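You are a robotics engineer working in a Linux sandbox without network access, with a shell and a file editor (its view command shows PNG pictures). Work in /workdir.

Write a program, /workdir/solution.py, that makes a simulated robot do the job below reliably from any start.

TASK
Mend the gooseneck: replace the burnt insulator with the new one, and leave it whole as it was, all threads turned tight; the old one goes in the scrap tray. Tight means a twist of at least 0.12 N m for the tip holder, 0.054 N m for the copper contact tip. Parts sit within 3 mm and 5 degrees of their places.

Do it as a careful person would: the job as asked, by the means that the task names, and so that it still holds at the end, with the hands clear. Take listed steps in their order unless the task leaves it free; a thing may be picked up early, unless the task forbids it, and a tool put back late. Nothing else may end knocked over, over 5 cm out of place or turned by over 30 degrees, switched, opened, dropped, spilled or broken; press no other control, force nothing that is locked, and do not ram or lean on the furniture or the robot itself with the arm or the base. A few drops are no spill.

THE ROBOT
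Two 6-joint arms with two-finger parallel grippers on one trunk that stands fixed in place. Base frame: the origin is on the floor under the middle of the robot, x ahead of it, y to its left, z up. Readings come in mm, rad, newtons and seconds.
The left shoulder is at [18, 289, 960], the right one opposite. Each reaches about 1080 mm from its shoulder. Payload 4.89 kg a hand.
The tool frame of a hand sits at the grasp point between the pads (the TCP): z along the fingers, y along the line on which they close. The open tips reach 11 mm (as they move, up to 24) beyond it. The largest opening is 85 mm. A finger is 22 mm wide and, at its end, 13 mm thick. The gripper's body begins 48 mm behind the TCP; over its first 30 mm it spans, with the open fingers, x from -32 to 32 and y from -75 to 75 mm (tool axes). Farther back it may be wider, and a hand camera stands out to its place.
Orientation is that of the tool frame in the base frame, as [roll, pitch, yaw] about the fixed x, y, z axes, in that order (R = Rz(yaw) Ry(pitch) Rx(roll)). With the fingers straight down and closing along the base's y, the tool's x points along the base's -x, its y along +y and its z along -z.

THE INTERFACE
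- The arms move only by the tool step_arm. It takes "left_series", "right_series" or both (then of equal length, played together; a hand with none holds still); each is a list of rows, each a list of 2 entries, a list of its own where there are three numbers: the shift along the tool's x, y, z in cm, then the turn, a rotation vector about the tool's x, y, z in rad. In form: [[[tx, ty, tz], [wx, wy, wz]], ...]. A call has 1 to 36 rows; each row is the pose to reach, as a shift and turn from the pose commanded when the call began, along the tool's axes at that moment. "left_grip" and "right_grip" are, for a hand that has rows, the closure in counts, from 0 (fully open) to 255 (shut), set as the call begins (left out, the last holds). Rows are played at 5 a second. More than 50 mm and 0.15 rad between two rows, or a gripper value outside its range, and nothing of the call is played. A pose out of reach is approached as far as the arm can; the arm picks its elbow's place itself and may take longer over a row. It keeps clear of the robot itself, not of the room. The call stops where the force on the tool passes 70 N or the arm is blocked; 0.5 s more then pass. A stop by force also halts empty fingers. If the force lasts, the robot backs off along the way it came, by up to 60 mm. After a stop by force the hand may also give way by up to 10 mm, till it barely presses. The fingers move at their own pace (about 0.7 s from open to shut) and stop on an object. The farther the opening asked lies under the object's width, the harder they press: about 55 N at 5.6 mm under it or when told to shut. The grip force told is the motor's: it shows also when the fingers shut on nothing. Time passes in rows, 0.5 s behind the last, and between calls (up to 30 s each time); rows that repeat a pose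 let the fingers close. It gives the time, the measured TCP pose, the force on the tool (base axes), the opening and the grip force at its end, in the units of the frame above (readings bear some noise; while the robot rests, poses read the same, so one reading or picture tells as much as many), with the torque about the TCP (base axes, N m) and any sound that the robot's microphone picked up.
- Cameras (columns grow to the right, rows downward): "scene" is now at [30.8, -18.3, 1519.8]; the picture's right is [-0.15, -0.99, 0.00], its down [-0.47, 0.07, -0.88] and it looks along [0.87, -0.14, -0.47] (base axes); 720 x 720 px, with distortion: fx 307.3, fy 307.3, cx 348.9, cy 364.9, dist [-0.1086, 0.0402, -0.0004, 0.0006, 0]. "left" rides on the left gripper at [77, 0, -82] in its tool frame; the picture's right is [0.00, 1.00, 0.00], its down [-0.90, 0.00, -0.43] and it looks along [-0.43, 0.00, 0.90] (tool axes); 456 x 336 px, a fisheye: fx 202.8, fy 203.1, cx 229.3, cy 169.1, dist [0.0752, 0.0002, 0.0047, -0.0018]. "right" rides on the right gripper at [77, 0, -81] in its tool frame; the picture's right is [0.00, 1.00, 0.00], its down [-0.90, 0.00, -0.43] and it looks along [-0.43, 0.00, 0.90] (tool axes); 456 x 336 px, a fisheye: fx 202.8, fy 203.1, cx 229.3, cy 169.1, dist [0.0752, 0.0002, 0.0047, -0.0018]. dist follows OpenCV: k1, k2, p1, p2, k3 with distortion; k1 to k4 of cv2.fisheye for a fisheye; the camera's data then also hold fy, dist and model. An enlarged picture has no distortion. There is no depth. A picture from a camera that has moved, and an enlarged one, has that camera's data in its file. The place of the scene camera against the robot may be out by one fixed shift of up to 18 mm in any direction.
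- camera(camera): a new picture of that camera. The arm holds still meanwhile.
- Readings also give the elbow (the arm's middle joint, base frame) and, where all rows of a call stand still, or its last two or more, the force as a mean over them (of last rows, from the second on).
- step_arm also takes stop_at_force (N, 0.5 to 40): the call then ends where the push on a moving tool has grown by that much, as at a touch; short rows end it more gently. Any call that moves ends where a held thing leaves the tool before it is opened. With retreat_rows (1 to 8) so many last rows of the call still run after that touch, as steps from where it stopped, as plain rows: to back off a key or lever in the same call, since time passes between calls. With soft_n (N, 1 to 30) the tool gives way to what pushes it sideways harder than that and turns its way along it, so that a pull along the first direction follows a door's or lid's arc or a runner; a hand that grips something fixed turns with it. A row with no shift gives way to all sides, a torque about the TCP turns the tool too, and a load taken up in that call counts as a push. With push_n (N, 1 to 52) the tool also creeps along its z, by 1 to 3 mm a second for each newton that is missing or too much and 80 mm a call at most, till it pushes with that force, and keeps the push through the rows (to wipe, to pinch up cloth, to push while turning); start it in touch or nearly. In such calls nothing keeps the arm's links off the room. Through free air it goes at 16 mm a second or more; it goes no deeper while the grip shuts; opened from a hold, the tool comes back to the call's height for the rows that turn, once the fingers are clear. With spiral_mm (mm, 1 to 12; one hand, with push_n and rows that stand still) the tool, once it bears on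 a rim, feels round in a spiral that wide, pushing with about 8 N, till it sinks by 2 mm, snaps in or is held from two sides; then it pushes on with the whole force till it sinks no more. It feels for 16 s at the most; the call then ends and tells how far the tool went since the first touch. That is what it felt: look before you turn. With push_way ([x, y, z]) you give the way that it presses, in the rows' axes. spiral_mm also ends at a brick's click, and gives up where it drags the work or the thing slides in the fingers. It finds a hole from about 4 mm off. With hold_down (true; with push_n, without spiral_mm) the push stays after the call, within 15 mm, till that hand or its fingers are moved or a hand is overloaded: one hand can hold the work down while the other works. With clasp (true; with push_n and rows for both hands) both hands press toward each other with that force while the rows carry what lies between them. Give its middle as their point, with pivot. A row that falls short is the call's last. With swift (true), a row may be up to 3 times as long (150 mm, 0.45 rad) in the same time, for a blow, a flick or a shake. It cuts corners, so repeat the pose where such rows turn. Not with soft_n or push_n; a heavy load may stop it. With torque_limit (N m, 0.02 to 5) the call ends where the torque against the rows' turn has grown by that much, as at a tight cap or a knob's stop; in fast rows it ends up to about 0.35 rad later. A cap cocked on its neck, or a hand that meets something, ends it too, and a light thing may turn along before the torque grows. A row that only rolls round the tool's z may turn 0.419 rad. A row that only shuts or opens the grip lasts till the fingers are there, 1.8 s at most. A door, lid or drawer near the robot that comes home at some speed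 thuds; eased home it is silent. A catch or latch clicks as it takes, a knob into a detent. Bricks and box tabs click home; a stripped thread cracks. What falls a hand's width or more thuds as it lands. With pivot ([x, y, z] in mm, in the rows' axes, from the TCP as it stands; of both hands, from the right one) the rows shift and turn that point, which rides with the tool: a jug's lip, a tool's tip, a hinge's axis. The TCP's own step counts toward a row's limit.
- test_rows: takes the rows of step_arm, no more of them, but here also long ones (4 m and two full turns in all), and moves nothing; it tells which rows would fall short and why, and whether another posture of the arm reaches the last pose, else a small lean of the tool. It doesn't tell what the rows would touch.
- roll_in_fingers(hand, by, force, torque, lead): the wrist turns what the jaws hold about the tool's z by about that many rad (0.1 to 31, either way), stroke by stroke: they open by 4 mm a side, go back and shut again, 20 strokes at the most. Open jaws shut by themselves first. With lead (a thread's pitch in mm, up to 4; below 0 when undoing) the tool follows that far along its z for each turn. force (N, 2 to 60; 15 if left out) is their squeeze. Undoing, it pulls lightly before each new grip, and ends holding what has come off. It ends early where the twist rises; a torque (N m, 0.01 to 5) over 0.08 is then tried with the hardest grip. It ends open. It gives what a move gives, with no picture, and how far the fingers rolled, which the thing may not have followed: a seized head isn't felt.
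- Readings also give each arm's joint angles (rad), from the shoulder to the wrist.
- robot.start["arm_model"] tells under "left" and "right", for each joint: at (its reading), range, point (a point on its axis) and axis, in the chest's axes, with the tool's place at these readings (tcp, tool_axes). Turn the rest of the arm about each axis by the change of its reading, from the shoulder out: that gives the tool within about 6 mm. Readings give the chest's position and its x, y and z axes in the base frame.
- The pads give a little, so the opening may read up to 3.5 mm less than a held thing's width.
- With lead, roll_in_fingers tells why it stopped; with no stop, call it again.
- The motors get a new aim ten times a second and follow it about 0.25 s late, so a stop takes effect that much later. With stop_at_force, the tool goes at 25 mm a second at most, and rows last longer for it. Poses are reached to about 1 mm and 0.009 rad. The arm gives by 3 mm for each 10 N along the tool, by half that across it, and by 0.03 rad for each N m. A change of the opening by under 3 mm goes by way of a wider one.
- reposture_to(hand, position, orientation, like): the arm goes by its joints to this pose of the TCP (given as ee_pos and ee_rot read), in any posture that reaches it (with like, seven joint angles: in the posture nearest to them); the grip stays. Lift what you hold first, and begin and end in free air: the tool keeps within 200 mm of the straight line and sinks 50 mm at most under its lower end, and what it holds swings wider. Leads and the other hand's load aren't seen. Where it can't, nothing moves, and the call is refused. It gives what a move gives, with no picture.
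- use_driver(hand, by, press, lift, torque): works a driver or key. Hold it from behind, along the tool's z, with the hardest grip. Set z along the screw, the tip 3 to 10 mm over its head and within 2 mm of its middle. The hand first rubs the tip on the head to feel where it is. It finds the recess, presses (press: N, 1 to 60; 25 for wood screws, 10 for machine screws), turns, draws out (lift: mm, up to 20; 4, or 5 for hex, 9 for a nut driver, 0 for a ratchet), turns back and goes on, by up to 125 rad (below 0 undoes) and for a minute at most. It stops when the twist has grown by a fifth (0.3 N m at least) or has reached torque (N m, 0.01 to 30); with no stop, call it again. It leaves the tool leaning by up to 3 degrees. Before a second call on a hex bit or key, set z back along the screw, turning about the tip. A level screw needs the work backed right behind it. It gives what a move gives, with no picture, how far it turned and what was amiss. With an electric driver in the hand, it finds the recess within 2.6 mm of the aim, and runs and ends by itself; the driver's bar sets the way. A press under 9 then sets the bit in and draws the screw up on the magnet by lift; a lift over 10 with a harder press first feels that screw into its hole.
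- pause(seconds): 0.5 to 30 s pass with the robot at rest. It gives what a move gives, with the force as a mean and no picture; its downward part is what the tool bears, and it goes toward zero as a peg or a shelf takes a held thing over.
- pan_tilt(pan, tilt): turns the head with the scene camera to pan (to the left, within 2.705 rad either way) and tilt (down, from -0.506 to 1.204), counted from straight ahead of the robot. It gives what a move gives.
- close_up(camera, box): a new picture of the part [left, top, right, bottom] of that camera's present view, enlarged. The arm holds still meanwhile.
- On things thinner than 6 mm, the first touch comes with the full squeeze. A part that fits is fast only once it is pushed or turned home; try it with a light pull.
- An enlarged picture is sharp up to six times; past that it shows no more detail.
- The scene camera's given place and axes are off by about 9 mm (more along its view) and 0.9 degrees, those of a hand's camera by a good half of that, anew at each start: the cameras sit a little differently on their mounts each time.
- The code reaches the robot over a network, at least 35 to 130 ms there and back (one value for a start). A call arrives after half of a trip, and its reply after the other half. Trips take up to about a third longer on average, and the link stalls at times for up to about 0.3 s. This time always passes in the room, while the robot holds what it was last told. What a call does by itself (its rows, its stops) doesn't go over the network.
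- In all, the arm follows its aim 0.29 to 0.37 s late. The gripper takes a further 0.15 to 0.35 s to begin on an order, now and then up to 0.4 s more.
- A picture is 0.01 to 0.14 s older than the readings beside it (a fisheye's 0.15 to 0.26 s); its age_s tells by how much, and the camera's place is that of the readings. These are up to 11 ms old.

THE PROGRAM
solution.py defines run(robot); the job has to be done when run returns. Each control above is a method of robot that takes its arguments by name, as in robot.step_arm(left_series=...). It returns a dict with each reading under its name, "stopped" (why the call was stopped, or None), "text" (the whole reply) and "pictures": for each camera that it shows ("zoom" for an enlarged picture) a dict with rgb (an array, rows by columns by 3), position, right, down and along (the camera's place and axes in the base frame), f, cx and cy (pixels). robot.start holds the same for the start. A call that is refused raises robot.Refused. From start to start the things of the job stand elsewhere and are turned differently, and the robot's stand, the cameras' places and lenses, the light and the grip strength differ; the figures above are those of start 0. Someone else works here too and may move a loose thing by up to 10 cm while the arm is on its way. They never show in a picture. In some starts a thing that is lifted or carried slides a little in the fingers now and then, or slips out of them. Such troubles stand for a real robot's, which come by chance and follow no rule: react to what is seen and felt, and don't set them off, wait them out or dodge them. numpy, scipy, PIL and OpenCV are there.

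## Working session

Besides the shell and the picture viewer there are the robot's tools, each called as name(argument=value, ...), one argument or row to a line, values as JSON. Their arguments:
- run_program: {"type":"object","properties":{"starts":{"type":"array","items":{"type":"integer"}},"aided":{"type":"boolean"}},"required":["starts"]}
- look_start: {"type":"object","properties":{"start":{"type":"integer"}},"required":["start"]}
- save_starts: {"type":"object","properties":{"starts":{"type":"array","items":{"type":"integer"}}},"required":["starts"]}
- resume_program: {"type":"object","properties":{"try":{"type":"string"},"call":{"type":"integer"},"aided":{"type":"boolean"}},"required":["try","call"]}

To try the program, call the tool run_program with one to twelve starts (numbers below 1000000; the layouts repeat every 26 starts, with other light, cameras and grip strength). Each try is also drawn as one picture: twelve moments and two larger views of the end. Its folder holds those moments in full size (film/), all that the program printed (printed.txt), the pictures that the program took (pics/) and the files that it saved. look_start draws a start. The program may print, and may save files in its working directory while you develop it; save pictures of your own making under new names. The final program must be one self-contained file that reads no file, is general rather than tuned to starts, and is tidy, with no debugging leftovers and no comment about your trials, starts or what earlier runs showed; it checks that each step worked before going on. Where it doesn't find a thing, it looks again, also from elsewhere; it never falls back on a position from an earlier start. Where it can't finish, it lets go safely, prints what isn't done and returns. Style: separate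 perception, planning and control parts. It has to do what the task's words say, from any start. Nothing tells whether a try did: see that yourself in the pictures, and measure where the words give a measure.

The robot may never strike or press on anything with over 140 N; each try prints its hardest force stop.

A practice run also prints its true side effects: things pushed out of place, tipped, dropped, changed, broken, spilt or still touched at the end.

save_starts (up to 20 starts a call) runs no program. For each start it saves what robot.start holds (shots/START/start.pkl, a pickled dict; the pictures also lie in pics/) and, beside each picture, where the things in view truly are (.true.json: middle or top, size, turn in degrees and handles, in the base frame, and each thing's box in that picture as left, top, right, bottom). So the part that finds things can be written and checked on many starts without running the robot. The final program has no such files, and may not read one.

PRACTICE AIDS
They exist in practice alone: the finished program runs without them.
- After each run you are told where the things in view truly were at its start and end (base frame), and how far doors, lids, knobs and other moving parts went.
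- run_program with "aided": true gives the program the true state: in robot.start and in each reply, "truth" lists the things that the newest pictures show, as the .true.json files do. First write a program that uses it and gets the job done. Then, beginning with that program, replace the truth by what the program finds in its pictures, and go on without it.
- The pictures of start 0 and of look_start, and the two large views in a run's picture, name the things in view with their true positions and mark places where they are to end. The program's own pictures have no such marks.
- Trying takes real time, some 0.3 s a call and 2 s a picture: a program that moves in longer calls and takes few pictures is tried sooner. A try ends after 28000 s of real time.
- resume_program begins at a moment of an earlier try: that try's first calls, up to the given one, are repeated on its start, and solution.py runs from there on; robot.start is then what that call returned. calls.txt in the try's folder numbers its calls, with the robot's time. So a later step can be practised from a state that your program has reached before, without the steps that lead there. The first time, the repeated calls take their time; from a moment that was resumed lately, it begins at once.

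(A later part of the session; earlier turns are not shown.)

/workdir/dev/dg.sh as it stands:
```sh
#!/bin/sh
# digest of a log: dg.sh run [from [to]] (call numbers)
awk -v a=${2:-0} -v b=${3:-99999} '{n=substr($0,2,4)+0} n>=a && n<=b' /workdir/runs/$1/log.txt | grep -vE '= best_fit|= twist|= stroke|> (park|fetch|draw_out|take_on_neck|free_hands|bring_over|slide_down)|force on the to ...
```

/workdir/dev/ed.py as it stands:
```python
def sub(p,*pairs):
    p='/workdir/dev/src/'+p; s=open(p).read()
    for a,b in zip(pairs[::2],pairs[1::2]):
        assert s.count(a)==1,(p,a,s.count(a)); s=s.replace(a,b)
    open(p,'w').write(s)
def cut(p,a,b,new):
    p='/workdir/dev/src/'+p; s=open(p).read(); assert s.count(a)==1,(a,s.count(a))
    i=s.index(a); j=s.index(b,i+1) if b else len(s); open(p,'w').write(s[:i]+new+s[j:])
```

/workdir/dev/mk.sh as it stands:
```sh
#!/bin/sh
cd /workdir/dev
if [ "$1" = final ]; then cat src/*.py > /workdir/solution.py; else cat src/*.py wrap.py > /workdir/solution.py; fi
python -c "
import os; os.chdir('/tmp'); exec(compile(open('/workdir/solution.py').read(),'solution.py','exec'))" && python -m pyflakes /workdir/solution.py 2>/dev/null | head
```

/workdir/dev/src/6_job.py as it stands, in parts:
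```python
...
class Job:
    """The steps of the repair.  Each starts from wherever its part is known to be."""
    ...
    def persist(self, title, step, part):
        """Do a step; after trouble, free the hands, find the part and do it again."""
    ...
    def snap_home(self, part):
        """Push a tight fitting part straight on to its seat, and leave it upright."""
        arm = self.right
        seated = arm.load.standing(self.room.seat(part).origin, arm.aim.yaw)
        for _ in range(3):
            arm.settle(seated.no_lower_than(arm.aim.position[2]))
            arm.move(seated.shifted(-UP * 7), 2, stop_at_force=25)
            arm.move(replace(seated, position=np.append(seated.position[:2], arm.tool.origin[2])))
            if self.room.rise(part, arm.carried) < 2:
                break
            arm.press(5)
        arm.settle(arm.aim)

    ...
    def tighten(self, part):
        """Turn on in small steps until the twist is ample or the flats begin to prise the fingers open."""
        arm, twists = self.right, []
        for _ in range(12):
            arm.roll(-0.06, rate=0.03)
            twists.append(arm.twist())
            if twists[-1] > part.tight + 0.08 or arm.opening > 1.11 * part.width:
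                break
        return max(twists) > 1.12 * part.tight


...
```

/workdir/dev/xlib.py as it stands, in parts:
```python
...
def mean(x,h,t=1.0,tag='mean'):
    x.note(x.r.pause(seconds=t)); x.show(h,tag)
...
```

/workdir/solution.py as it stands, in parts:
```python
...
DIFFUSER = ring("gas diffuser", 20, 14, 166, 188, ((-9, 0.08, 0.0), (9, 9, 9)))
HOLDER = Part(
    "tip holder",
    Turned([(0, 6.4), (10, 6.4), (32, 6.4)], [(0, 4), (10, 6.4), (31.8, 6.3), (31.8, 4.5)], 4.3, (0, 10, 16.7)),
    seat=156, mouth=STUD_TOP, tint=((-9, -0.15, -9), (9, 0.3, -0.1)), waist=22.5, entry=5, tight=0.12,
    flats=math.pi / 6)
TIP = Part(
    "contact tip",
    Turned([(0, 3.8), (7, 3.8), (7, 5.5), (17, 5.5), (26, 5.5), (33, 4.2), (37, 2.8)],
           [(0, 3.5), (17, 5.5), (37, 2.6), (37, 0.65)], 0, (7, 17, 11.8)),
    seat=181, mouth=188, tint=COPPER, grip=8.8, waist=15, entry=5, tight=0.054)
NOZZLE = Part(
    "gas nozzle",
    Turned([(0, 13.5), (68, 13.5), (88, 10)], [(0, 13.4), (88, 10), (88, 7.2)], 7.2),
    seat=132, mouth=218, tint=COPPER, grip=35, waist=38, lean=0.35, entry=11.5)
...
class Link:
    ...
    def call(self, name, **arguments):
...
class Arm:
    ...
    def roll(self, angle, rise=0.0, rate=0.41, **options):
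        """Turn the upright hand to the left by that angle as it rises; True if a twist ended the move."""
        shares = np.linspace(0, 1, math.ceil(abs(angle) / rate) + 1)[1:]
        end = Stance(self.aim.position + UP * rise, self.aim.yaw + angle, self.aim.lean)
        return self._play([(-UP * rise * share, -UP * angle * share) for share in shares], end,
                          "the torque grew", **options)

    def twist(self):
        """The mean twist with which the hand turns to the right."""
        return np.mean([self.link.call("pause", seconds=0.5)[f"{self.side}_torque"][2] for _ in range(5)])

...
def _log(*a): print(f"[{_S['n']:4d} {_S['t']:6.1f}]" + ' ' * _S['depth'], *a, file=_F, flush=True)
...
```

```bash
cd /workdir/dev; cat x1.py | head -60; awk '{n=substr($0,2,4)+0} n>=366 && n<=400' ../runs/020_start46/log.txt | cut -c1-200; awk '/> tighten/,/= tighten/' ../runs/020_start46/log.txt | cut -c1-150; grep -B8 '> tighten tip holder' ../runs/020_start46/log.txt | cut -c1-220
```

```text
_grip0 = gripping; _CENTRED = [False]
def gripping(part, pose, yaw, lean, ground):
    stance, load = _grip0(part, pose, yaw, lean, ground)
    if part is NOZZLE and _CENTRED[0]:
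        stance = Stance(np.r_[pose.origin[:2], stance.position[2]], yaw, lean)
        load = Load(part, stance.pose.inverse() @ pose, load.square)
    return stance, load
def _show(tag, arm):
    _log('X', tag, _fmt(arm.tool), 'aim', _fmt(arm.aim), 'foot', arm.load and _fmt(arm.carried.shifted(-_S['job'].room.neck.origin)), 'F', arm.read('force'), 'T', arm.read('torque'), 'open', arm.opening)
def _over(job, part, fine):
    arm = job.right; room = job.room
    grasp = arm.planner.neck_grasp(part, room.seat(part)); yaw = grasp.stance.yaw + 4 * FLAT
    arm.travel(replace(grasp.hover, yaw=yaw), grasp.opening); arm.descend(replace(grasp.stance, yaw=yaw)); arm.take_hold(grasp.load)
    out = []
    for k in range(30):
        arm.roll(-fine, rate=fine / 2); out.append((round(float(np.mean([job.link.call("pause", seconds=0.5)["right_torque"][2] for _ in range(2)])), 2), arm.opening))
        if arm.opening > 1.14 * part.width: break
    _log('X OVER', part.name, arm.read('gripper_force'), out); arm.release(); arm.move(replace(grasp.hover, yaw=arm.aim.yaw))
def run(robot):
    job = _S['job'] = Job(robot); room, arm = job.room, job.right
    try:
        job.look_round(NEW)
        for variant in 'BDBD':
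            job.persist('strip', job.strip, NOZZLE); _CENTRED[0] = True
            yaw = job.fetch(arm, NOZZLE, arm.planner.fitting_yaw); job.bring_over(arm, room.mouth(NOZZLE), yaw)
            if variant == 'B':
                for _ in range(4):
                    arm.press(20); _show('press', arm)
                    if room.rise(NOZZLE, arm.carried) < 2.2: break
            else:
                for _ in range(5):
                    hit = arm.move(arm.load.standing(room.seat(NOZZLE, -1).origin, yaw), 6, stop_at_force=5); _show(f'rigid {hit}', arm)
                    if room.rise(NOZZLE, arm.carried) < 12: break
                    arm.press(5); _show('press', arm)
                for k in range(6):
                    arm.move(arm.aim.shifted(-1.5 * UP)); job.link.call('pause', seconds=0.5); _show('step', arm)
                    if arm.read('force')[2] > 22: break
            arm.release(); arm.move(arm.aim.shifted(UP * 70), 12); arm.look(); _log('X RESULT', variant, _true(NOZZLE)); room.places[NOZZLE] = room.seat(NOZZLE); _CENTRED[0] = False
        job.persist('strip', job.strip, NOZZLE); _over(job, TIP, 0.03)
        job.persist('strip', job.strip, TIP); job.persist('strip', job.strip, DIFFUSER); _over(job, HOLDER, 0.04)
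    except Exception:
        _log(_tb.format_exc()); print(_tb.format_exc()[-900:])
    finally:
        _log('END'); _pk.dump(_S['pics'], open('pics.pkl', 'wb'))
[ 368  677.3]    = see right tip holder 10 -> P(678.1,-190.7,739.6 y1.21 t0) fit=0.85 err=[-0.9 -0.7 -0.5] true=[679.0, -190.0, 756.0] tilt=0 age=0 
[ 375  685.7]    TROUBLE it is not where it was | see right tip holder 4 S(678.2,-191.2,765.6 y0.15 l0.00) open 32.6 0.1 F [-0.1, 0.2, 0.0]
[ 375  685.7] > free_hands 
[ 377  689.6] > search tip holder
[ 381  694.6]    best_fit 1 17 (P(616.2,-192.5,739.5 y0.14 t0) 0.561) err=[ 0.2  0.5 -0.5] true=[616.0, -193.0, 756.0] tilt=0 age=0
[ 388  709.5]    best_fit 2 62 (P(616.3,-192.7,738.9 y0.10 t0) 0.717) err=[ 0.3  0.3 -1.1] true=[616.0, -193.0, 756.0] tilt=0 age=0
[ 388  709.5]  = _confirm right tip holder [ 616.2 -192.5  755.5] -> True  cpu16
[ 388  709.5] = search  -> None P(616.3,-192.7,738.9 y0.10 t0) err=[ 0.3  0.3 -1.1] true=[616.0, -193.0, 756.0] tilt=0 age=0 cpu22
[ 388  709.5] > fit tip holder
[ 388  709.5]  > fetch right tip holder method
[ 388  709.5]   > pick_up right tip holder
[ 392  731.4]    = see right tip holder 10 -> P(617.0,-192.7,738.9 y0.14 t0) fit=0.78 err=[ 1.   0.3 -1.1] true=[616.0, -193.0, 756.0] tilt=0 age=0 
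[ 397  737.8]    = see right tip holder 4 -> P(616.9,-192.8,738.9 y0.11 t0) fit=0.83 err=[ 0.9  0.2 -1.1] true=[616.0, -193.0, 756.0] tilt=0 age=0 
[ 398  739.7]    = take_hold L(tip holder P(-0.0,-0.0,26.0 y-3.12 t180) sq=True) -> None open=17.3 gf=50.4 at P(617.0,-192.9,764.7 y-2.98 t180) 
[ 446  852.0]   > tighten tip holder
[ 452  858.4]    = twist  -> 0.404  
[ 452  858.4]   = tighten  -> True open=17.5 
[ 539 1033.9]   > tighten contact tip
[ 545 1040.3]    = twist  -> 0.062  
[ 551 1047.6]    = twist  -> 0.272  
[ 551 1047.6]   = tighten  -> True open=12.6 
[ 430  812.0]   = stroke -1 2.189 -> (1.147 False) S(790.6,-190.9,921.5 y-2.77 l0.01) open=16.8 F=[0.3, -0.6, -0.2] 
[ 433  819.4]   = take_hold L(tip holder P(0.0,0.0,25.6 y0.89 t180) sq=True) -> None open=16.7 gf=50.8 at P(789.6,-189.8,921.7 y-0.67 t180) 
[ 434  826.3]   = stroke -1 1.147 -> (0.105 False) S(790.6,-190.9,920.5 y-2.77 l0.01) open=16.7 F=[-3.5, 0.3, 0.6] 
[ 441  836.2]   = take_hold L(tip holder P(0.0,0.0,25.6 y0.89 t180) sq=True) -> None open=16.7 gf=50.8 at P(790.3,-190.3,920.9 y-0.67 t180) 
[ 442  845.1]   = stroke -1 0.105 -> (0. False) S(790.3,-191.3,920.8 y-2.77 l0.01) open=16.7 F=[1.4, 2.9, -0.6] 
[ 445  851.1]   = take_hold L(tip holder P(0.0,0.0,25.6 y0.89 t180) sq=True) -> None open=16.8 gf=51.5 at P(790.5,-190.2,921.1 y-0.68 t180) 
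[ 446  852.0]   stop: stopped in row 2 (right hand): the torque grew by the amount asked; the commanded pose is now the measured one at [790.4, -190.2, 921.1] F [-0.5, 0.6, -1.0]
[ 446  852.0]   = stroke -1 0. -> (0. True) S(790.4,-190.2,921.1 y2.45 l0.00) open=17.5 F=[-0.5, 0.6, -1.0] 
[ 446  852.0]   > tighten tip holder
```

```bash
cd /workdir/dev; cat > /tmp/e.py <<'E'
import sys; sys.path.insert(0,'/workdir/dev')
from ed import *
sub('6_job.py','''        arm, twists = self.right, []
        for _ in range(12):
            arm.roll(-0.06, rate=0.03)
            twists.append(arm.twist())
            if twists[-1] > part.tight + 0.08 or arm.opening > 1.11 * part.width:
                break
''','''        arm = self.right
        twists = [arm.twist()]
        while len(twists) < 16 and twists[-1] < part.tight + 0.08 and arm.opening < 1.11 * part.width:
            arm.roll(-0.04, rate=0.02)
            twists.append(arm.twist())
''')
E
python /tmp/e.py; cat > x2.py <<'E'

_DROPS = 0.1
_unscrew0 = Job.unscrew
def _unscrew(self, part):
    if _S.get('probe'):
        arm, out = self.right, []
        for k in range(12):
            arm.roll(0.02, rate=0.02); out.append(round(float(np.mean([self.link.call("pause", seconds=0.5)["right_torque"][2] for _ in range(3)])), 2))
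        _log('X BREAKAWAY', part.name, out, arm.opening)
    return _unscrew0(self, part)
Job.unscrew = _unscrew
def run(robot):
    global _DROPS
    job = _S['job'] = Job(robot); _S['rng'] = np.random.default_rng(int(robot.start['pictures']['scene']['rgb'].sum())); _S['drops'] = 0
    _S['probe'] = _S['rng'].random() < 0.25
    if _S['probe']: _DROPS = 0
    try:
        job.run()
        if _S['probe']:
            for part in (NOZZLE, TIP, DIFFUSER, HOLDER): job.persist('x', job.strip, part)
    except Exception:
        _log(_tb.format_exc()); print(_tb.format_exc()[-900:])
    finally:
        _log('END'); _pk.dump(_S['pics'], open('pics.pkl', 'wb'))
E
./mk.sh; cat x2.py >> ../solution.py
```

```text
(no output)
```

run_program(
  starts=[28,30,31,33,34,37,38,40,41,42,44,47],
  aided=true,
)

```text
start 28: the program ran to its end; ended at 1283 s after 569 calls; force stops 0; side effects: none; picture: runs/021_start28/film.png
truly, at the start (base frame, mm): new insulator middle [759.0, -380.0, 747.0], turned -120.0 degrees; long nozzle middle [790.0, -40.0, 916.0], turned -90.0 degrees; burnt insulator middle [790.0, -40.0, 865.0], turned -90.0 degrees; neck scrap top [790.0, 310.0, 744.0], turned -90.0 degrees
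truly, at the end (base frame, mm): new insulator middle [790.0, -40.0, 865.0], turned -95.0 degrees; steel sleeve middle [790.0, -41.0, 888.0], turned -97.0 degrees; gas diffuser middle [719.0, -112.0, 750.0], turned 70.0 degrees; tip holder middle [790.0, -40.0, 912.0], turned -64.0 degrees; copper contact tip middle [811.0, -294.0, 763.0], turned 119.0 degrees; long nozzle middle [763.0, 69.0, 784.0], turned -82.0 degrees; burnt insulator middle [654.0, 20.0, 747.0], turned -82.0 degrees; neck scrap top [790.0, 310.0, 744.0], turned -90.0 degrees
While trying to take off the gas diffuser: it slipped out of the fingers.
While trying to fit the tip holder: it slipped out of the fingers.
While trying to fit the gas diffuser: there is no free spot on the bench.
While trying to fit the gas diffuser: there is no free spot on the bench.
While trying to fit the gas diffuser: there is no free spot on the bench.
While trying to fit the gas diffuser: there is no free spot on the bench.
While trying to fit the gas diffuser: there is no free spot on the bench.
While trying to fit the gas diffuser: there is no free spot on the bench.
While trying to fit the gas diffuser: there is no free spot on the bench.
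Stopped: could not fit the gas diffuser. Not done: fit the gas diffuser; fit the contact tip; fit the gas nozzle; scrap the burnt insulator.
While withdrawing the hands: there is no free spot on the bench.
While withdrawing the hands: there is no free spot on the bench.

start 30: the program ran to its end; ended at 4292 s after 1419 calls; force stops 0; side effects: none; picture: runs/021_start30/film.png
truly, at the start (base frame, mm): new insulator middle [792.0, -41.0, 747.0], turned -138.0 degrees; long nozzle middle [790.0, -90.0, 916.0], turned -90.0 degrees; burnt insulator middle [790.0, -90.0, 865.0], turned -90.0 degrees; neck scrap top [790.0, 260.0, 744.0], turned -90.0 degrees
truly, at the end (base frame, mm): new insulator middle [792.0, -41.0, 747.0], turned -138.0 degrees; long nozzle middle [790.0, -92.0, 920.0], turned -69.0 degrees; burnt insulator middle [790.0, -91.0, 865.0], turned -85.0 degrees; neck scrap top [790.0, 260.0, 744.0], turned -90.0 degrees
While trying to take off the gas nozzle: it slipped out of the fingers.
While trying to take off the contact tip: the hand met something on its way down.
Stopped: the contact tip is nowhere to be seen. Not done: take off the contact tip; take off the gas diffuser; take off the tip holder; take off the steel sleeve; take off the green ring; take off the burnt insulator; fit the new insulator; fit the green ring; fit the steel sleeve; fit the tip holder; fit the gas diffuser; fit the contact tip; fit the gas nozzle; scrap the burnt insulator.

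start 31: the program ran to its end; ended at 1418 s after 692 calls; force stops 0; side effects: neck insulator old was dropped, not set down; picture: runs/021_start31/film.png
truly, at the start (base frame, mm): new insulator middle [823.0, -459.0, 747.0], turned 156.0 degrees; long nozzle middle [840.0, -140.0, 916.0], turned -90.0 degrees; burnt insulator middle [840.0, -140.0, 865.0], turned -90.0 degrees; neck scrap top [840.0, 210.0, 744.0], turned -90.0 degrees
truly, at the end (base frame, mm): new insulator middle [840.0, -140.0, 865.0], turned 180.0 degrees; green seal ring middle [719.0, -476.0, 744.0], turned -33.0 degrees; steel sleeve middle [728.0, -140.0, 748.0], turned -89.0 degrees; gas diffuser middle [752.0, -212.0, 747.0], turned -96.0 degrees; tip holder middle [753.0, -284.0, 756.0], turned 150.0 degrees; copper contact tip middle [860.0, -390.0, 763.0], turned 171.0 degrees; long nozzle middle [812.0, -32.0, 784.0], turned -83.0 degrees; burnt insulator middle [738.0, -114.0, 753.0], turned 59.0 degrees; neck scrap top [840.0, 210.0, 744.0], turned -90.0 degrees
While trying to take off the burnt insulator: it slipped out of the fingers.
While trying to fit the green ring: it slipped out of the fingers.
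While trying to fit the green ring: the fingers cannot get at it.
While trying to fit the green ring: the fingers cannot get at it.
While trying to fit the green ring: the fingers cannot get at it.
While trying to fit the green ring: the fingers cannot get at it.
While trying to fit the green ring: it is not where it was.
While trying to fit the green ring: it slipped out of the fingers.
Stopped: could not fit the green ring. Not done: fit the green ring; fit the steel sleeve; fit the tip holder; fit the gas diffuser; fit the contact tip; fit the gas nozzle; scrap the burnt insulator.

start 33: the program ran to its end; ended at 2183 s after 1010 calls; force stops 0; side effects: none; picture: runs/021_start33/film.png
truly, at the start (base frame, mm): new insulator middle [735.0, -316.0, 747.0], turned 139.0 degrees; long nozzle middle [840.0, -140.0, 916.0], turned -90.0 degrees; burnt insulator middle [840.0, -140.0, 865.0], turned -90.0 degrees; neck scrap top [840.0, 210.0, 744.0], turned -90.0 degrees
truly, at the end (base frame, mm): new insulator middle [840.0, -141.0, 865.0], turned 151.0 degrees; steel sleeve middle [840.0, -140.0, 888.0], turned -95.0 degrees; gas diffuser middle [840.0, -140.0, 913.0], turned -92.0 degrees; copper contact tip middle [840.0, -140.0, 940.0], turned -26.0 degrees; long nozzle middle [810.0, 116.0, 753.0], turned 68.0 degrees; burnt insulator middle [847.0, 132.0, 747.0], turned -109.0 degrees; neck scrap top [840.0, 210.0, 744.0], turned -90.0 degrees
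While trying to take off the gas nozzle: it slipped out of the fingers.
While trying to take off the green ring: it slipped out of the fingers.
While trying to fit the steel sleeve: it is not where it was.
While trying to fit the steel sleeve: it slipped out of the fingers.
While trying to fit the gas nozzle: it slipped out of the fingers.
While trying to fit the gas nozzle: it slipped out of the fingers.
While trying to fit the gas nozzle: the fingers cannot get at it.
While trying to fit the gas nozzle: the fingers cannot get at it.
While trying to fit the gas nozzle: the fingers cannot get at it.
While trying to fit the gas nozzle: the fingers cannot get at it.
While trying to fit the gas nozzle: the fingers cannot get at it.
Stopped: could not fit the gas nozzle. Not done: fit the gas nozzle; scrap the burnt insulator.

start 34: the program ran to its end; ended at 1693 s after 994 calls; force stops 0; side effects: none; picture: runs/021_start34/film.png
truly, at the start (base frame, mm): new insulator middle [632.0, -195.0, 747.0], turned 7.0 degrees; long nozzle middle [790.0, -140.0, 916.0], turned -90.0 degrees; burnt insulator middle [790.0, -140.0, 865.0], turned -90.0 degrees; neck scrap top [790.0, 210.0, 744.0], turned -90.0 degrees
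truly, at the end (base frame, mm): new insulator middle [790.0, -140.0, 865.0], turned 7.0 degrees; steel sleeve middle [790.0, -140.0, 888.0], turned -103.0 degrees; gas diffuser middle [702.0, -213.0, 747.0], turned -102.0 degrees; tip holder middle [702.0, -284.0, 756.0], turned 150.0 degrees; copper contact tip middle [813.0, -390.0, 763.0], turned -128.0 degrees; long nozzle middle [761.0, -32.0, 784.0], turned -87.0 degrees; burnt insulator middle [792.0, 207.0, 751.0], turned -67.0 degrees; neck scrap top [790.0, 210.0, 744.0], turned -90.0 degrees; tip block middle [816.0, -369.0, 746.0], turned -98.0 degrees
While trying to fit the gas diffuser: it is not where it was.
Done: the neck is whole and tight, and the burnt insulator is in the scrap tray.

start 37: the program ran to its end; ended at 646 s after 254 calls; force stops 5, the hardest at 97 N; side effects: none; picture: runs/021_start37/film.png
truly, at the start (base frame, mm): new insulator middle [788.0, -367.0, 747.0], turned -147.0 degrees; long nozzle middle [840.0, -190.0, 916.0], turned -90.0 degrees; burnt insulator middle [840.0, -190.0, 865.0], turned -90.0 degrees; neck scrap top [840.0, 160.0, 744.0], turned -90.0 degrees
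truly, at the end (base frame, mm): new insulator middle [788.0, -367.0, 747.0], turned -147.0 degrees; copper contact tip middle [840.0, -190.0, 940.0], turned 64.0 degrees; long nozzle middle [841.0, -190.0, 924.0], turned 98.0 degrees; burnt insulator middle [840.0, -190.0, 865.0], turned -90.0 degrees; neck scrap top [840.0, 160.0, 744.0], turned -90.0 degrees
While trying to take off the gas nozzle: the fingers did not close on it.
While trying to take off the gas nozzle: stopped in row 8 (right hand): the force on the tool passed its limit at 75 N (the readings are from after the stop); the commanded pose is now the measured one.
While trying to take off the gas nozzle: stopped in row 5 (right hand): the force on the tool passed its limit at 97 N (the readings are from after the stop); the commanded pose is now the measured one.
While trying to take off the gas nozzle: stopped in row 3 (right hand): the force on the tool passed its limit at 75 N (the readings are from after the stop); the commanded pose is now the measured one.
While trying to take off the gas nozzle: stopped in row 3 (right hand): the force on the tool passed its limit at 78 N (the readings are from after the stop); the commanded pose is now the measured one.
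While trying to take off the gas nozzle: the arm fell short of its goal.
While trying to take off the gas nozzle: stopped in row 5 (right hand): the force on the tool passed its limit at 75 N (the readings are from after the stop); the commanded pose is now the measured one.
Stopped: could not take off the gas nozzle. Not done: take off the gas nozzle; take off the contact tip; take off the gas diffuser; take off the tip holder; take off the steel sleeve; take off the green ring; take off the burnt insulator; fit the new insulator; fit the green ring; fit the steel sleeve; fit the tip holder; fit the gas diffuser; fit the contact tip; fit the gas nozzle; scrap the burnt insulator.

start 38: the program ran to its end; ended at 1654 s after 779 calls; force stops 0; side effects: none; picture: runs/021_start38/film.png
truly, at the start (base frame, mm): new insulator middle [871.0, -141.0, 747.0], turned 149.0 degrees; long nozzle middle [790.0, -90.0, 916.0], turned -90.0 degrees; burnt insulator middle [790.0, -90.0, 865.0], turned -90.0 degrees; neck scrap top [790.0, 260.0, 744.0], turned -90.0 degrees
truly, at the end (base frame, mm): new insulator middle [790.0, -90.0, 865.0], turned -23.0 degrees; green seal ring middle [790.0, -90.0, 876.0], turned -38.0 degrees; steel sleeve middle [790.0, -90.0, 888.0], turned -98.0 degrees; gas diffuser middle [790.0, -91.0, 913.0], turned -92.0 degrees; tip holder middle [790.0, -90.0, 912.0], turned 96.0 degrees; copper contact tip middle [781.0, -53.0, 746.0], turned -85.0 degrees; long nozzle middle [761.0, 18.0, 784.0], turned -84.0 degrees; burnt insulator middle [787.0, 127.0, 747.0], turned -80.0 degrees; neck scrap top [790.0, 260.0, 744.0], turned -90.0 degrees
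While trying to take off the contact tip: it slipped out of the fingers.
While trying to take off the tip holder: it slipped out of the fingers.
While trying to take off the green ring: it slipped out of the fingers.
While trying to fit the new insulator: it slipped out of the fingers.
While trying to fit the steel sleeve: it slipped out of the fingers.
While trying to fit the contact tip: the fingers cannot get at it.
While trying to fit the contact tip: the fingers cannot get at it.
While trying to fit the contact tip: the fingers cannot get at it.
While trying to fit the contact tip: the fingers cannot get at it.
While trying to fit the contact tip: the fingers cannot get at it.
While trying to fit the contact tip: the fingers cannot get at it.
While trying to fit the contact tip: the fingers cannot get at it.
Stopped: could not fit the contact tip. Not done: fit the contact tip; fit the gas nozzle; scrap the burnt insulator.

start 40: the program ran to its end; ended at 1678 s after 1040 calls; force stops 0; side effects: none; picture: runs/021_start40/film.png
truly, at the start (base frame, mm): new insulator middle [773.0, -101.0, 747.0], turned -100.0 degrees; long nozzle middle [790.0, -140.0, 916.0], turned -90.0 degrees; burnt insulator middle [790.0, -140.0, 865.0], turned -90.0 degrees; neck scrap top [790.0, 210.0, 744.0], turned -90.0 degrees
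truly, at the end (base frame, mm): new insulator middle [790.0, -140.0, 865.0], turned 1.0 degrees; gas diffuser middle [703.0, -224.0, 747.0], turned -99.0 degrees; tip holder middle [678.0, -141.0, 756.0], turned 163.0 degrees; copper contact tip middle [813.0, -381.0, 763.0], turned -128.0 degrees; long nozzle middle [762.0, -31.0, 784.0], turned -90.0 degrees; burnt insulator middle [788.0, 210.0, 751.0], turned -99.0 degrees; neck scrap top [790.0, 210.0, 744.0], turned -90.0 degrees; tip block middle [816.0, -360.0, 746.0], turned -96.0 degrees; scrap tray middle [790.0, 210.0, 756.0], turned -90.0 degrees; leaflet middle [1052.0, -220.0, 873.0], turned -77.0 degrees
Done: the neck is whole and tight, and the burnt insulator is in the scrap tray.

start 41: the program ran to its end; ended at 1539 s after 769 calls; force stops 0; side effects: neck seal on the floor; picture: runs/021_start41/film.png
truly, at the start (base frame, mm): new insulator middle [639.0, -199.0, 747.0], turned -20.0 degrees; long nozzle middle [790.0, -90.0, 916.0], turned -90.0 degrees; burnt insulator middle [790.0, -90.0, 865.0], turned -90.0 degrees; neck scrap top [790.0, 260.0, 744.0], turned -90.0 degrees
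truly, at the end (base frame, mm): new insulator middle [790.0, -90.0, 865.0], turned 1.0 degrees; steel sleeve middle [678.0, -67.0, 748.0], turned -88.0 degrees; gas diffuser middle [689.0, -138.0, 747.0], turned -93.0 degrees; tip holder middle [674.0, -221.0, 748.0], turned 8.0 degrees; copper contact tip middle [851.0, -118.0, 746.0], turned -51.0 degrees; long nozzle middle [763.0, 19.0, 784.0], turned -84.0 degrees; burnt insulator middle [702.0, 115.0, 747.0], turned -76.0 degrees; neck scrap top [790.0, 260.0, 744.0], turned -90.0 degrees
While trying to take off the contact tip: it slipped out of the fingers.
While trying to take off the tip holder: it slipped out of the fingers.
While trying to take off the green ring: it slipped out of the fingers.
While trying to fit the green ring: it slipped out of the fingers.
While trying to fit the green ring: the fingers did not close on it.
While trying to fit the green ring: it is not where it was.
While trying to fit the green ring: the fingers did not close on it.
While trying to fit the green ring: it is not where it was.
While trying to fit the green ring: it is not where it was.
While trying to fit the green ring: the fingers cannot get at it.
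Stopped: could not fit the green ring. Not done: fit the green ring; fit the steel sleeve; fit the tip holder; fit the gas diffuser; fit the contact tip; fit the gas nozzle; scrap the burnt insulator.

start 42: the program ran to its end; ended at 1805 s after 894 calls; force stops 0; side effects: neck insulator old was dropped, not set down; picture: runs/021_start42/film.png
truly, at the start (base frame, mm): new insulator middle [657.0, -121.0, 747.0], turned -121.0 degrees; long nozzle middle [790.0, -40.0, 916.0], turned -90.0 degrees; burnt insulator middle [790.0, -40.0, 865.0], turned -90.0 degrees; neck scrap top [790.0, 310.0, 744.0], turned -90.0 degrees
truly, at the end (base frame, mm): new insulator middle [790.0, -40.0, 865.0], turned -121.0 degrees; green seal ring middle [790.0, -40.0, 876.0], turned -94.0 degrees; steel sleeve middle [790.0, -40.0, 888.0], turned -97.0 degrees; gas diffuser middle [790.0, -40.0, 913.0], turned -89.0 degrees; tip holder middle [790.0, -40.0, 912.0], turned -64.0 degrees; copper contact tip middle [790.0, -40.0, 940.0], turned 149.0 degrees; long nozzle middle [763.0, 274.0, 775.0], turned -55.0 degrees; burnt insulator middle [693.0, -8.0, 747.0], turned -180.0 degrees; neck scrap top [790.0, 310.0, 744.0], turned -90.0 degrees
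While trying to take off the gas nozzle: it slipped out of the fingers.
While trying to take off the contact tip: it slipped out of the fingers.
While trying to take off the burnt insulator: it slipped out of the fingers.
While trying to fit the green ring: it slipped out of the fingers.
While trying to fit the green ring: it slipped out of the fingers.
While trying to fit the gas nozzle: the fingers cannot get at it.
While trying to fit the gas nozzle: the fingers cannot get at it.
While trying to fit the gas nozzle: the fingers cannot get at it.
While trying to fit the gas nozzle: the fingers cannot get at it.
While trying to fit the gas nozzle: the fingers cannot get at it.
While trying to fit the gas nozzle: the fingers cannot get at it.
While trying to fit the gas nozzle: the fingers cannot get at it.
Stopped: could not fit the gas nozzle. Not done: fit the gas nozzle; scrap the burnt insulator.

start 44: the program ran to its end; ended at 1346 s after 754 calls; force stops 0; side effects: none; picture: runs/021_start44/film.png
truly, at the start (base frame, mm): new insulator middle [768.0, -333.0, 747.0], turned -16.0 degrees; long nozzle middle [840.0, -190.0, 916.0], turned -90.0 degrees; burnt insulator middle [840.0, -190.0, 865.0], turned -90.0 degrees; neck scrap top [840.0, 160.0, 744.0], turned -90.0 degrees
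truly, at the end (base frame, mm): new insulator middle [840.0, -190.0, 865.0], turned -23.0 degrees; long nozzle middle [841.0, -190.0, 916.0], turned -91.0 degrees; burnt insulator middle [839.0, 158.0, 751.0], turned -55.0 degrees; neck scrap top [840.0, 160.0, 744.0], turned -90.0 degrees
While trying to take off the gas diffuser: it slipped out of the fingers.
While trying to take off the steel sleeve: it slipped out of the fingers.
While trying to take off the burnt insulator: it slipped out of the fingers.
While trying to fit the gas diffuser: it slipped out of the fingers.
Done: the neck is whole and tight, and the burnt insulator is in the scrap tray.

start 47: the program ran to its end; ended at 2996 s after 1269 calls; force stops 0; side effects: neck tip on the floor; picture: runs/021_start47/film.png
truly, at the start (base frame, mm): new insulator middle [784.0, -422.0, 747.0], turned 40.0 degrees; long nozzle middle [840.0, -190.0, 916.0], turned -90.0 degrees; burnt insulator middle [840.0, -190.0, 865.0], turned -90.0 degrees; neck scrap top [840.0, 160.0, 744.0], turned -90.0 degrees
truly, at the end (base frame, mm): new insulator middle [840.0, -191.0, 865.0], turned 57.0 degrees; steel sleeve middle [840.0, -191.0, 888.0], turned -92.0 degrees; gas diffuser middle [840.0, -190.0, 913.0], turned -89.0 degrees; tip holder middle [840.0, -190.0, 912.0], turned 88.0 degrees; long nozzle middle [813.0, -82.0, 784.0], turned -83.0 degrees; burnt insulator middle [835.0, 26.0, 747.0], turned -76.0 degrees; neck scrap top [840.0, 160.0, 744.0], turned -90.0 degrees
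While trying to take off the tip holder: it slipped out of the fingers.
While trying to fit the tip holder: it slipped out of the fingers.
While trying to fit the contact tip: it slipped out of the fingers.
Stopped: the contact tip is nowhere to be seen. Not done: fit the contact tip; fit the gas nozzle; scrap the burnt insulator.
```

```bash
cd /workdir/dev; grep -h "X BREAK" ../runs/021_*/log.txt | cut -c1-160; grep -h "INJECT" ../runs/021_*/log.txt | wc -l; W=230 ./dg.sh 021_start37 56 200 | head -60
```

```text
[ 146  253.1]  X BREAKAWAY contact tip [-0.1, -0.1, -0.08, -0.09, -0.08, -0.05, -0.08, -0.07, -0.08, -0.1, -0.06, -0.05] 12.3
[ 263  449.1]  X BREAKAWAY tip holder [-0.03, -0.02, 0.0, -0.01, -0.0, -0.01, 0.0, -0.02, -0.01, -0.02, -0.02, -0.01] 16.8
[ 837 1422.1]  X BREAKAWAY contact tip [-0.01, -0.01, 0.02, 0.04, 0.06, 0.09, 0.09, 0.13, 0.14, 0.16, 0.14, 0.17] 13.1
[ 958 1621.9]  X BREAKAWAY tip holder [0.06, 0.19, 0.17, 0.18, 0.19, 0.2, 0.2, 0.25, 0.27, 0.27, 0.13, -0.06] 16.7
[ 150  253.4]  X BREAKAWAY contact tip [-0.09, -0.1, -0.08, -0.08, -0.07, -0.09, -0.07, -0.05, -0.09, -0.06, -0.06, -0.06] 12.4
[ 284  457.3]  X BREAKAWAY tip holder [0.0, -0.01, 0.0, -0.0, 0.0, -0.0, 0.02, -0.01, -0.02, -0.03, -0.01, -0.03] 16.8
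[ 868 1399.6]  X BREAKAWAY contact tip [-0.02, 0.01, 0.02, 0.01, 0.05, 0.06, 0.07, 0.14, 0.1, 0.12, 0.11, 0.16] 13.2
[ 999 1603.2]  X BREAKAWAY tip holder [0.18, 0.17, 0.07, -0.07, -0.07, -0.08, -0.1, -0.09, -0.06, -0.08, -0.06, -0.07] 17.4
30
[ 58 99.9] = _calibrate (View View View) (0.001 0.001 0.001 0.) P(839.7,-299.8,739.6 y1.57 t0) err=[ -0.3 -109.8 -0.4] true=[840.0, -190.0, 916.0] tilt=0 eye=[ 0.1 0.7 11. 13.5 -13.6 3.4] fit=0.42 
[ 61 115.0] = find_fixture left Slab -> P(843.9,159.3,739.5 y-1.57 t0) 
[ 61 115.0] = survey P(839.7,-299.8,739.6 y1.57 t0) leaflet P(992.1,-123.3,739.6 y0.22 t0) ['P(863.7,-423.8,739.6 y-1.50 t0)', 'P(843.9,159.3,739.5 y-1.57 t0)'] cpu37
[ 61 115.0] > search new insulator
[ 66 127.6] best_fit 1 8 (P(787.8,-366.8,739.6 y0.00 t0) 0.841) err=[-0.2 0.2 -0.4] true=[788.0, -367.0, 747.0] tilt=0
[ 74 140.8] best_fit 2 45 (P(787.9,-366.4,739.5 y-0.00 t0) 0.729) err=[-0.1 0.6 -0.5] true=[788.0, -367.0, 747.0] tilt=0
[ 74 140.8] = _confirm right new insulator [ 787.8 -366.8 746.6] -> True cpu9
[ 74 140.8] = search P(787.9,-366.4,739.5 y-0.00 t0) err=[-0.1 0.6 -0.5] true=[788.0, -367.0, 747.0] tilt=0 cpu12
[ 74 140.8] > strip gas nozzle
[ 80 163.1] TROUBLE the fingers did not close on it | take_hold L(gas nozzle P(13.3,0.0,60.6 y1.55 t160) ) S(830.8,-300.5,933.9 y-0.02 l0.35) open 0.1 33.4 F [-0.7, -0.8, 0.0]
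[ 83 168.9] > search gas nozzle
[ 93 190.3] = see_on_neck gas nozzle -> False (P(840.3,-298.8,886.4 y1.55 t5) 0.077) cpu14
[ 97 202.5] best_fit 1 16 (P(871.9,-237.4,761.0 y1.31 t90) 0.252) err=[ 43.6 -5. -154.9] true=[840.0, -190.0, 916.0] tilt=0
[ 100 209.8] best_fit 1 25 (P(929.6,-390.5,753.0 y-3.14 t90) 0.436) err=[ 45.6 -200.6 -162.9] true=[840.0, -190.0, 916.0] tilt=0
[ 109 227.1] best_fit 2 157 (P(928.5,-398.0,755.0 y-0.07 t94) 0.292) err=[ 44.7 -204.7 -163.8] true=[840.0, -190.0, 916.0] tilt=0
[ 109 227.1] = _confirm right gas nozzle [ 885.6 -390.6 753.1] -> False cpu15
[ 114 248.7] best_fit 1 15 (P(833.5,-307.6,756.8 y0.83 t95) 0.307) err=[ -35.6 -150.4 -162.9] true=[840.0, -190.0, 916.0] tilt=0
[ 121 262.7] best_fit 2 97 (P(849.8,-325.9,752.7 y0.58 t93) 0.191) err=[ -26.4 -160.8 -165.6] true=[840.0, -190.0, 916.0] tilt=0
[ 121 262.7] = _confirm right gas nozzle [ 804.4 -340.4 753.1] -> False cpu15
[ 126 284.5] best_fit 1 37 (P(928.5,-448.7,755.5 y0.02 t93) 0.427) err=[ 44.6 -259.8 -162.9] true=[840.0, -190.0, 916.0] tilt=0
[ 133 298.5] best_fit 2 158 (P(929.3,-445.1,750.1 y0.08 t94) 0.339) err=[ 45.4 -257.1 -168.8] true=[840.0, -190.0, 916.0] tilt=0
[ 133 298.5] = _confirm right gas nozzle [ 884.6 -449.8 753.1] -> False cpu15
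[ 138 321.2] best_fit 1 27 (P(921.4,-185.8,762.4 y0.37 t92) 0.35) err=[ 40.9 -12.8 -154.9] true=[840.0, -190.0, 916.0] tilt=0
[ 140 330.4] stop: (right hand): the force on the tool passed its limit at 75 N (the readings are from after the stop); the commanded pose is now the me at [878.5, -179.8, 936.2] F [4.9, -4.2, -2.5]
[ 140 330.4] TROUBLE (right hand): the force on the tool passed its limit at 75 N (the readings are from after the stop); the commanded pose is now the measured one | move S(865.3,-190.1,903.7 y-0.69 l0.14) 40 S(878.5,-179.8,936.2
[ 142 332.9] > search gas nozzle
[ 144 337.4] stop: (right hand): the force on the tool passed its limit at 97 N (the readings are from after the stop); the commanded pose is now the me at [814.9, -217.3, 960.1] F [0.2, 5.0, 0.1]
[ 144 337.4] TROUBLE (right hand): the force on the tool passed its limit at 97 N (the readings are from after the stop); the commanded pose is now the measured one | move S(729.7,-299.8,979.6 y-0.57 l0.12) 40 S(814.9,-217.3,960.1
[ 146 339.9] > search gas nozzle
[ 147 342.0] stop: (right hand): the force on the tool passed its limit at 75 N (the readings are from after the stop); the commanded pose is now the me at [818.5, -220.9, 966.0] F [2.7, 5.1, 0.0]
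[ 147 342.0] TROUBLE (right hand): the force on the tool passed its limit at 75 N (the readings are from after the stop); the commanded pose is now the measured one | move S(787.7,-371.8,1009.6 y-0.12 l0.00) 40 S(818.5,-220.9,966.
[ 149 344.4] > search gas nozzle
[ 150 345.9] stop: (right hand): the force on the tool passed its limit at 78 N (the readings are from after the stop); the commanded pose is now the me at [818.2, -228.2, 971.3] F [0.8, 1.5, 0.4]
[ 150 345.9] TROUBLE (right hand): the force on the tool passed its limit at 78 N (the readings are from after the stop); the commanded pose is now the measured one | move S(787.7,-371.8,1009.6 y-0.12 l0.00) 40 S(818.2,-228.2,971.
[ 152 348.4] > search gas nozzle
[ 156 353.5] best_fit 1 21 (P(826.9,-378.3,751.7 y-1.61 t88) 0.366) err=[ -15.1 -232.2 -162.8] true=[840.0, -190.0, 916.0] tilt=2
[ 165 372.0] best_fit 2 112 (P(831.8,-378.6,740.3 y-1.66 t78) 0.251) err=[ -12.4 -231.4 -166.6] true=[840.0, -190.0, 916.0] tilt=2
[ 165 372.0] = _confirm right gas nozzle [ 824.9 -422.2 753.2] -> False cpu14
[ 169 390.6] best_fit 1 17 (P(832.0,-405.9,757.8 y-1.46 t96) 0.356) err=[ -11. -172.3 -162.9] true=[840.0, -190.0, 916.0] tilt=2
[ 179 411.5] best_fit 2 152 (P(825.0,-406.7,755.9 y-1.57 t91) 0.283) err=[ -15.2 -172.7 -161.2] true=[840.0, -190.0, 916.0] tilt=2
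[ 179 411.5] = _confirm right gas nozzle [ 829. -362.3 753.1] -> False cpu17
[ 183 432.5] best_fit 1 50 (P(822.3,-459.1,755.1 y-1.61 t93) 0.462) err=[ -16. -225.1 -162.8] true=[840.0, -190.0, 916.0] tilt=2
[ 191 449.0] best_fit 2 111 (P(827.5,-461.1,748.9 y1.58 t88) 0.24) err=[ -13.2 -227.1 -165.2] true=[840.0, -190.0, 916.0] tilt=2
[ 191 449.0] = _confirm right gas nozzle [ 824. -415.1 753.2] -> False cpu16
[ 196 472.6] best_fit 1 20 (P(929.6,-390.3,753.1 y0.00 t90) 0.434) err=[ 45.6 -200.5 -162.9] true=[840.0, -190.0, 916.0] tilt=2
```

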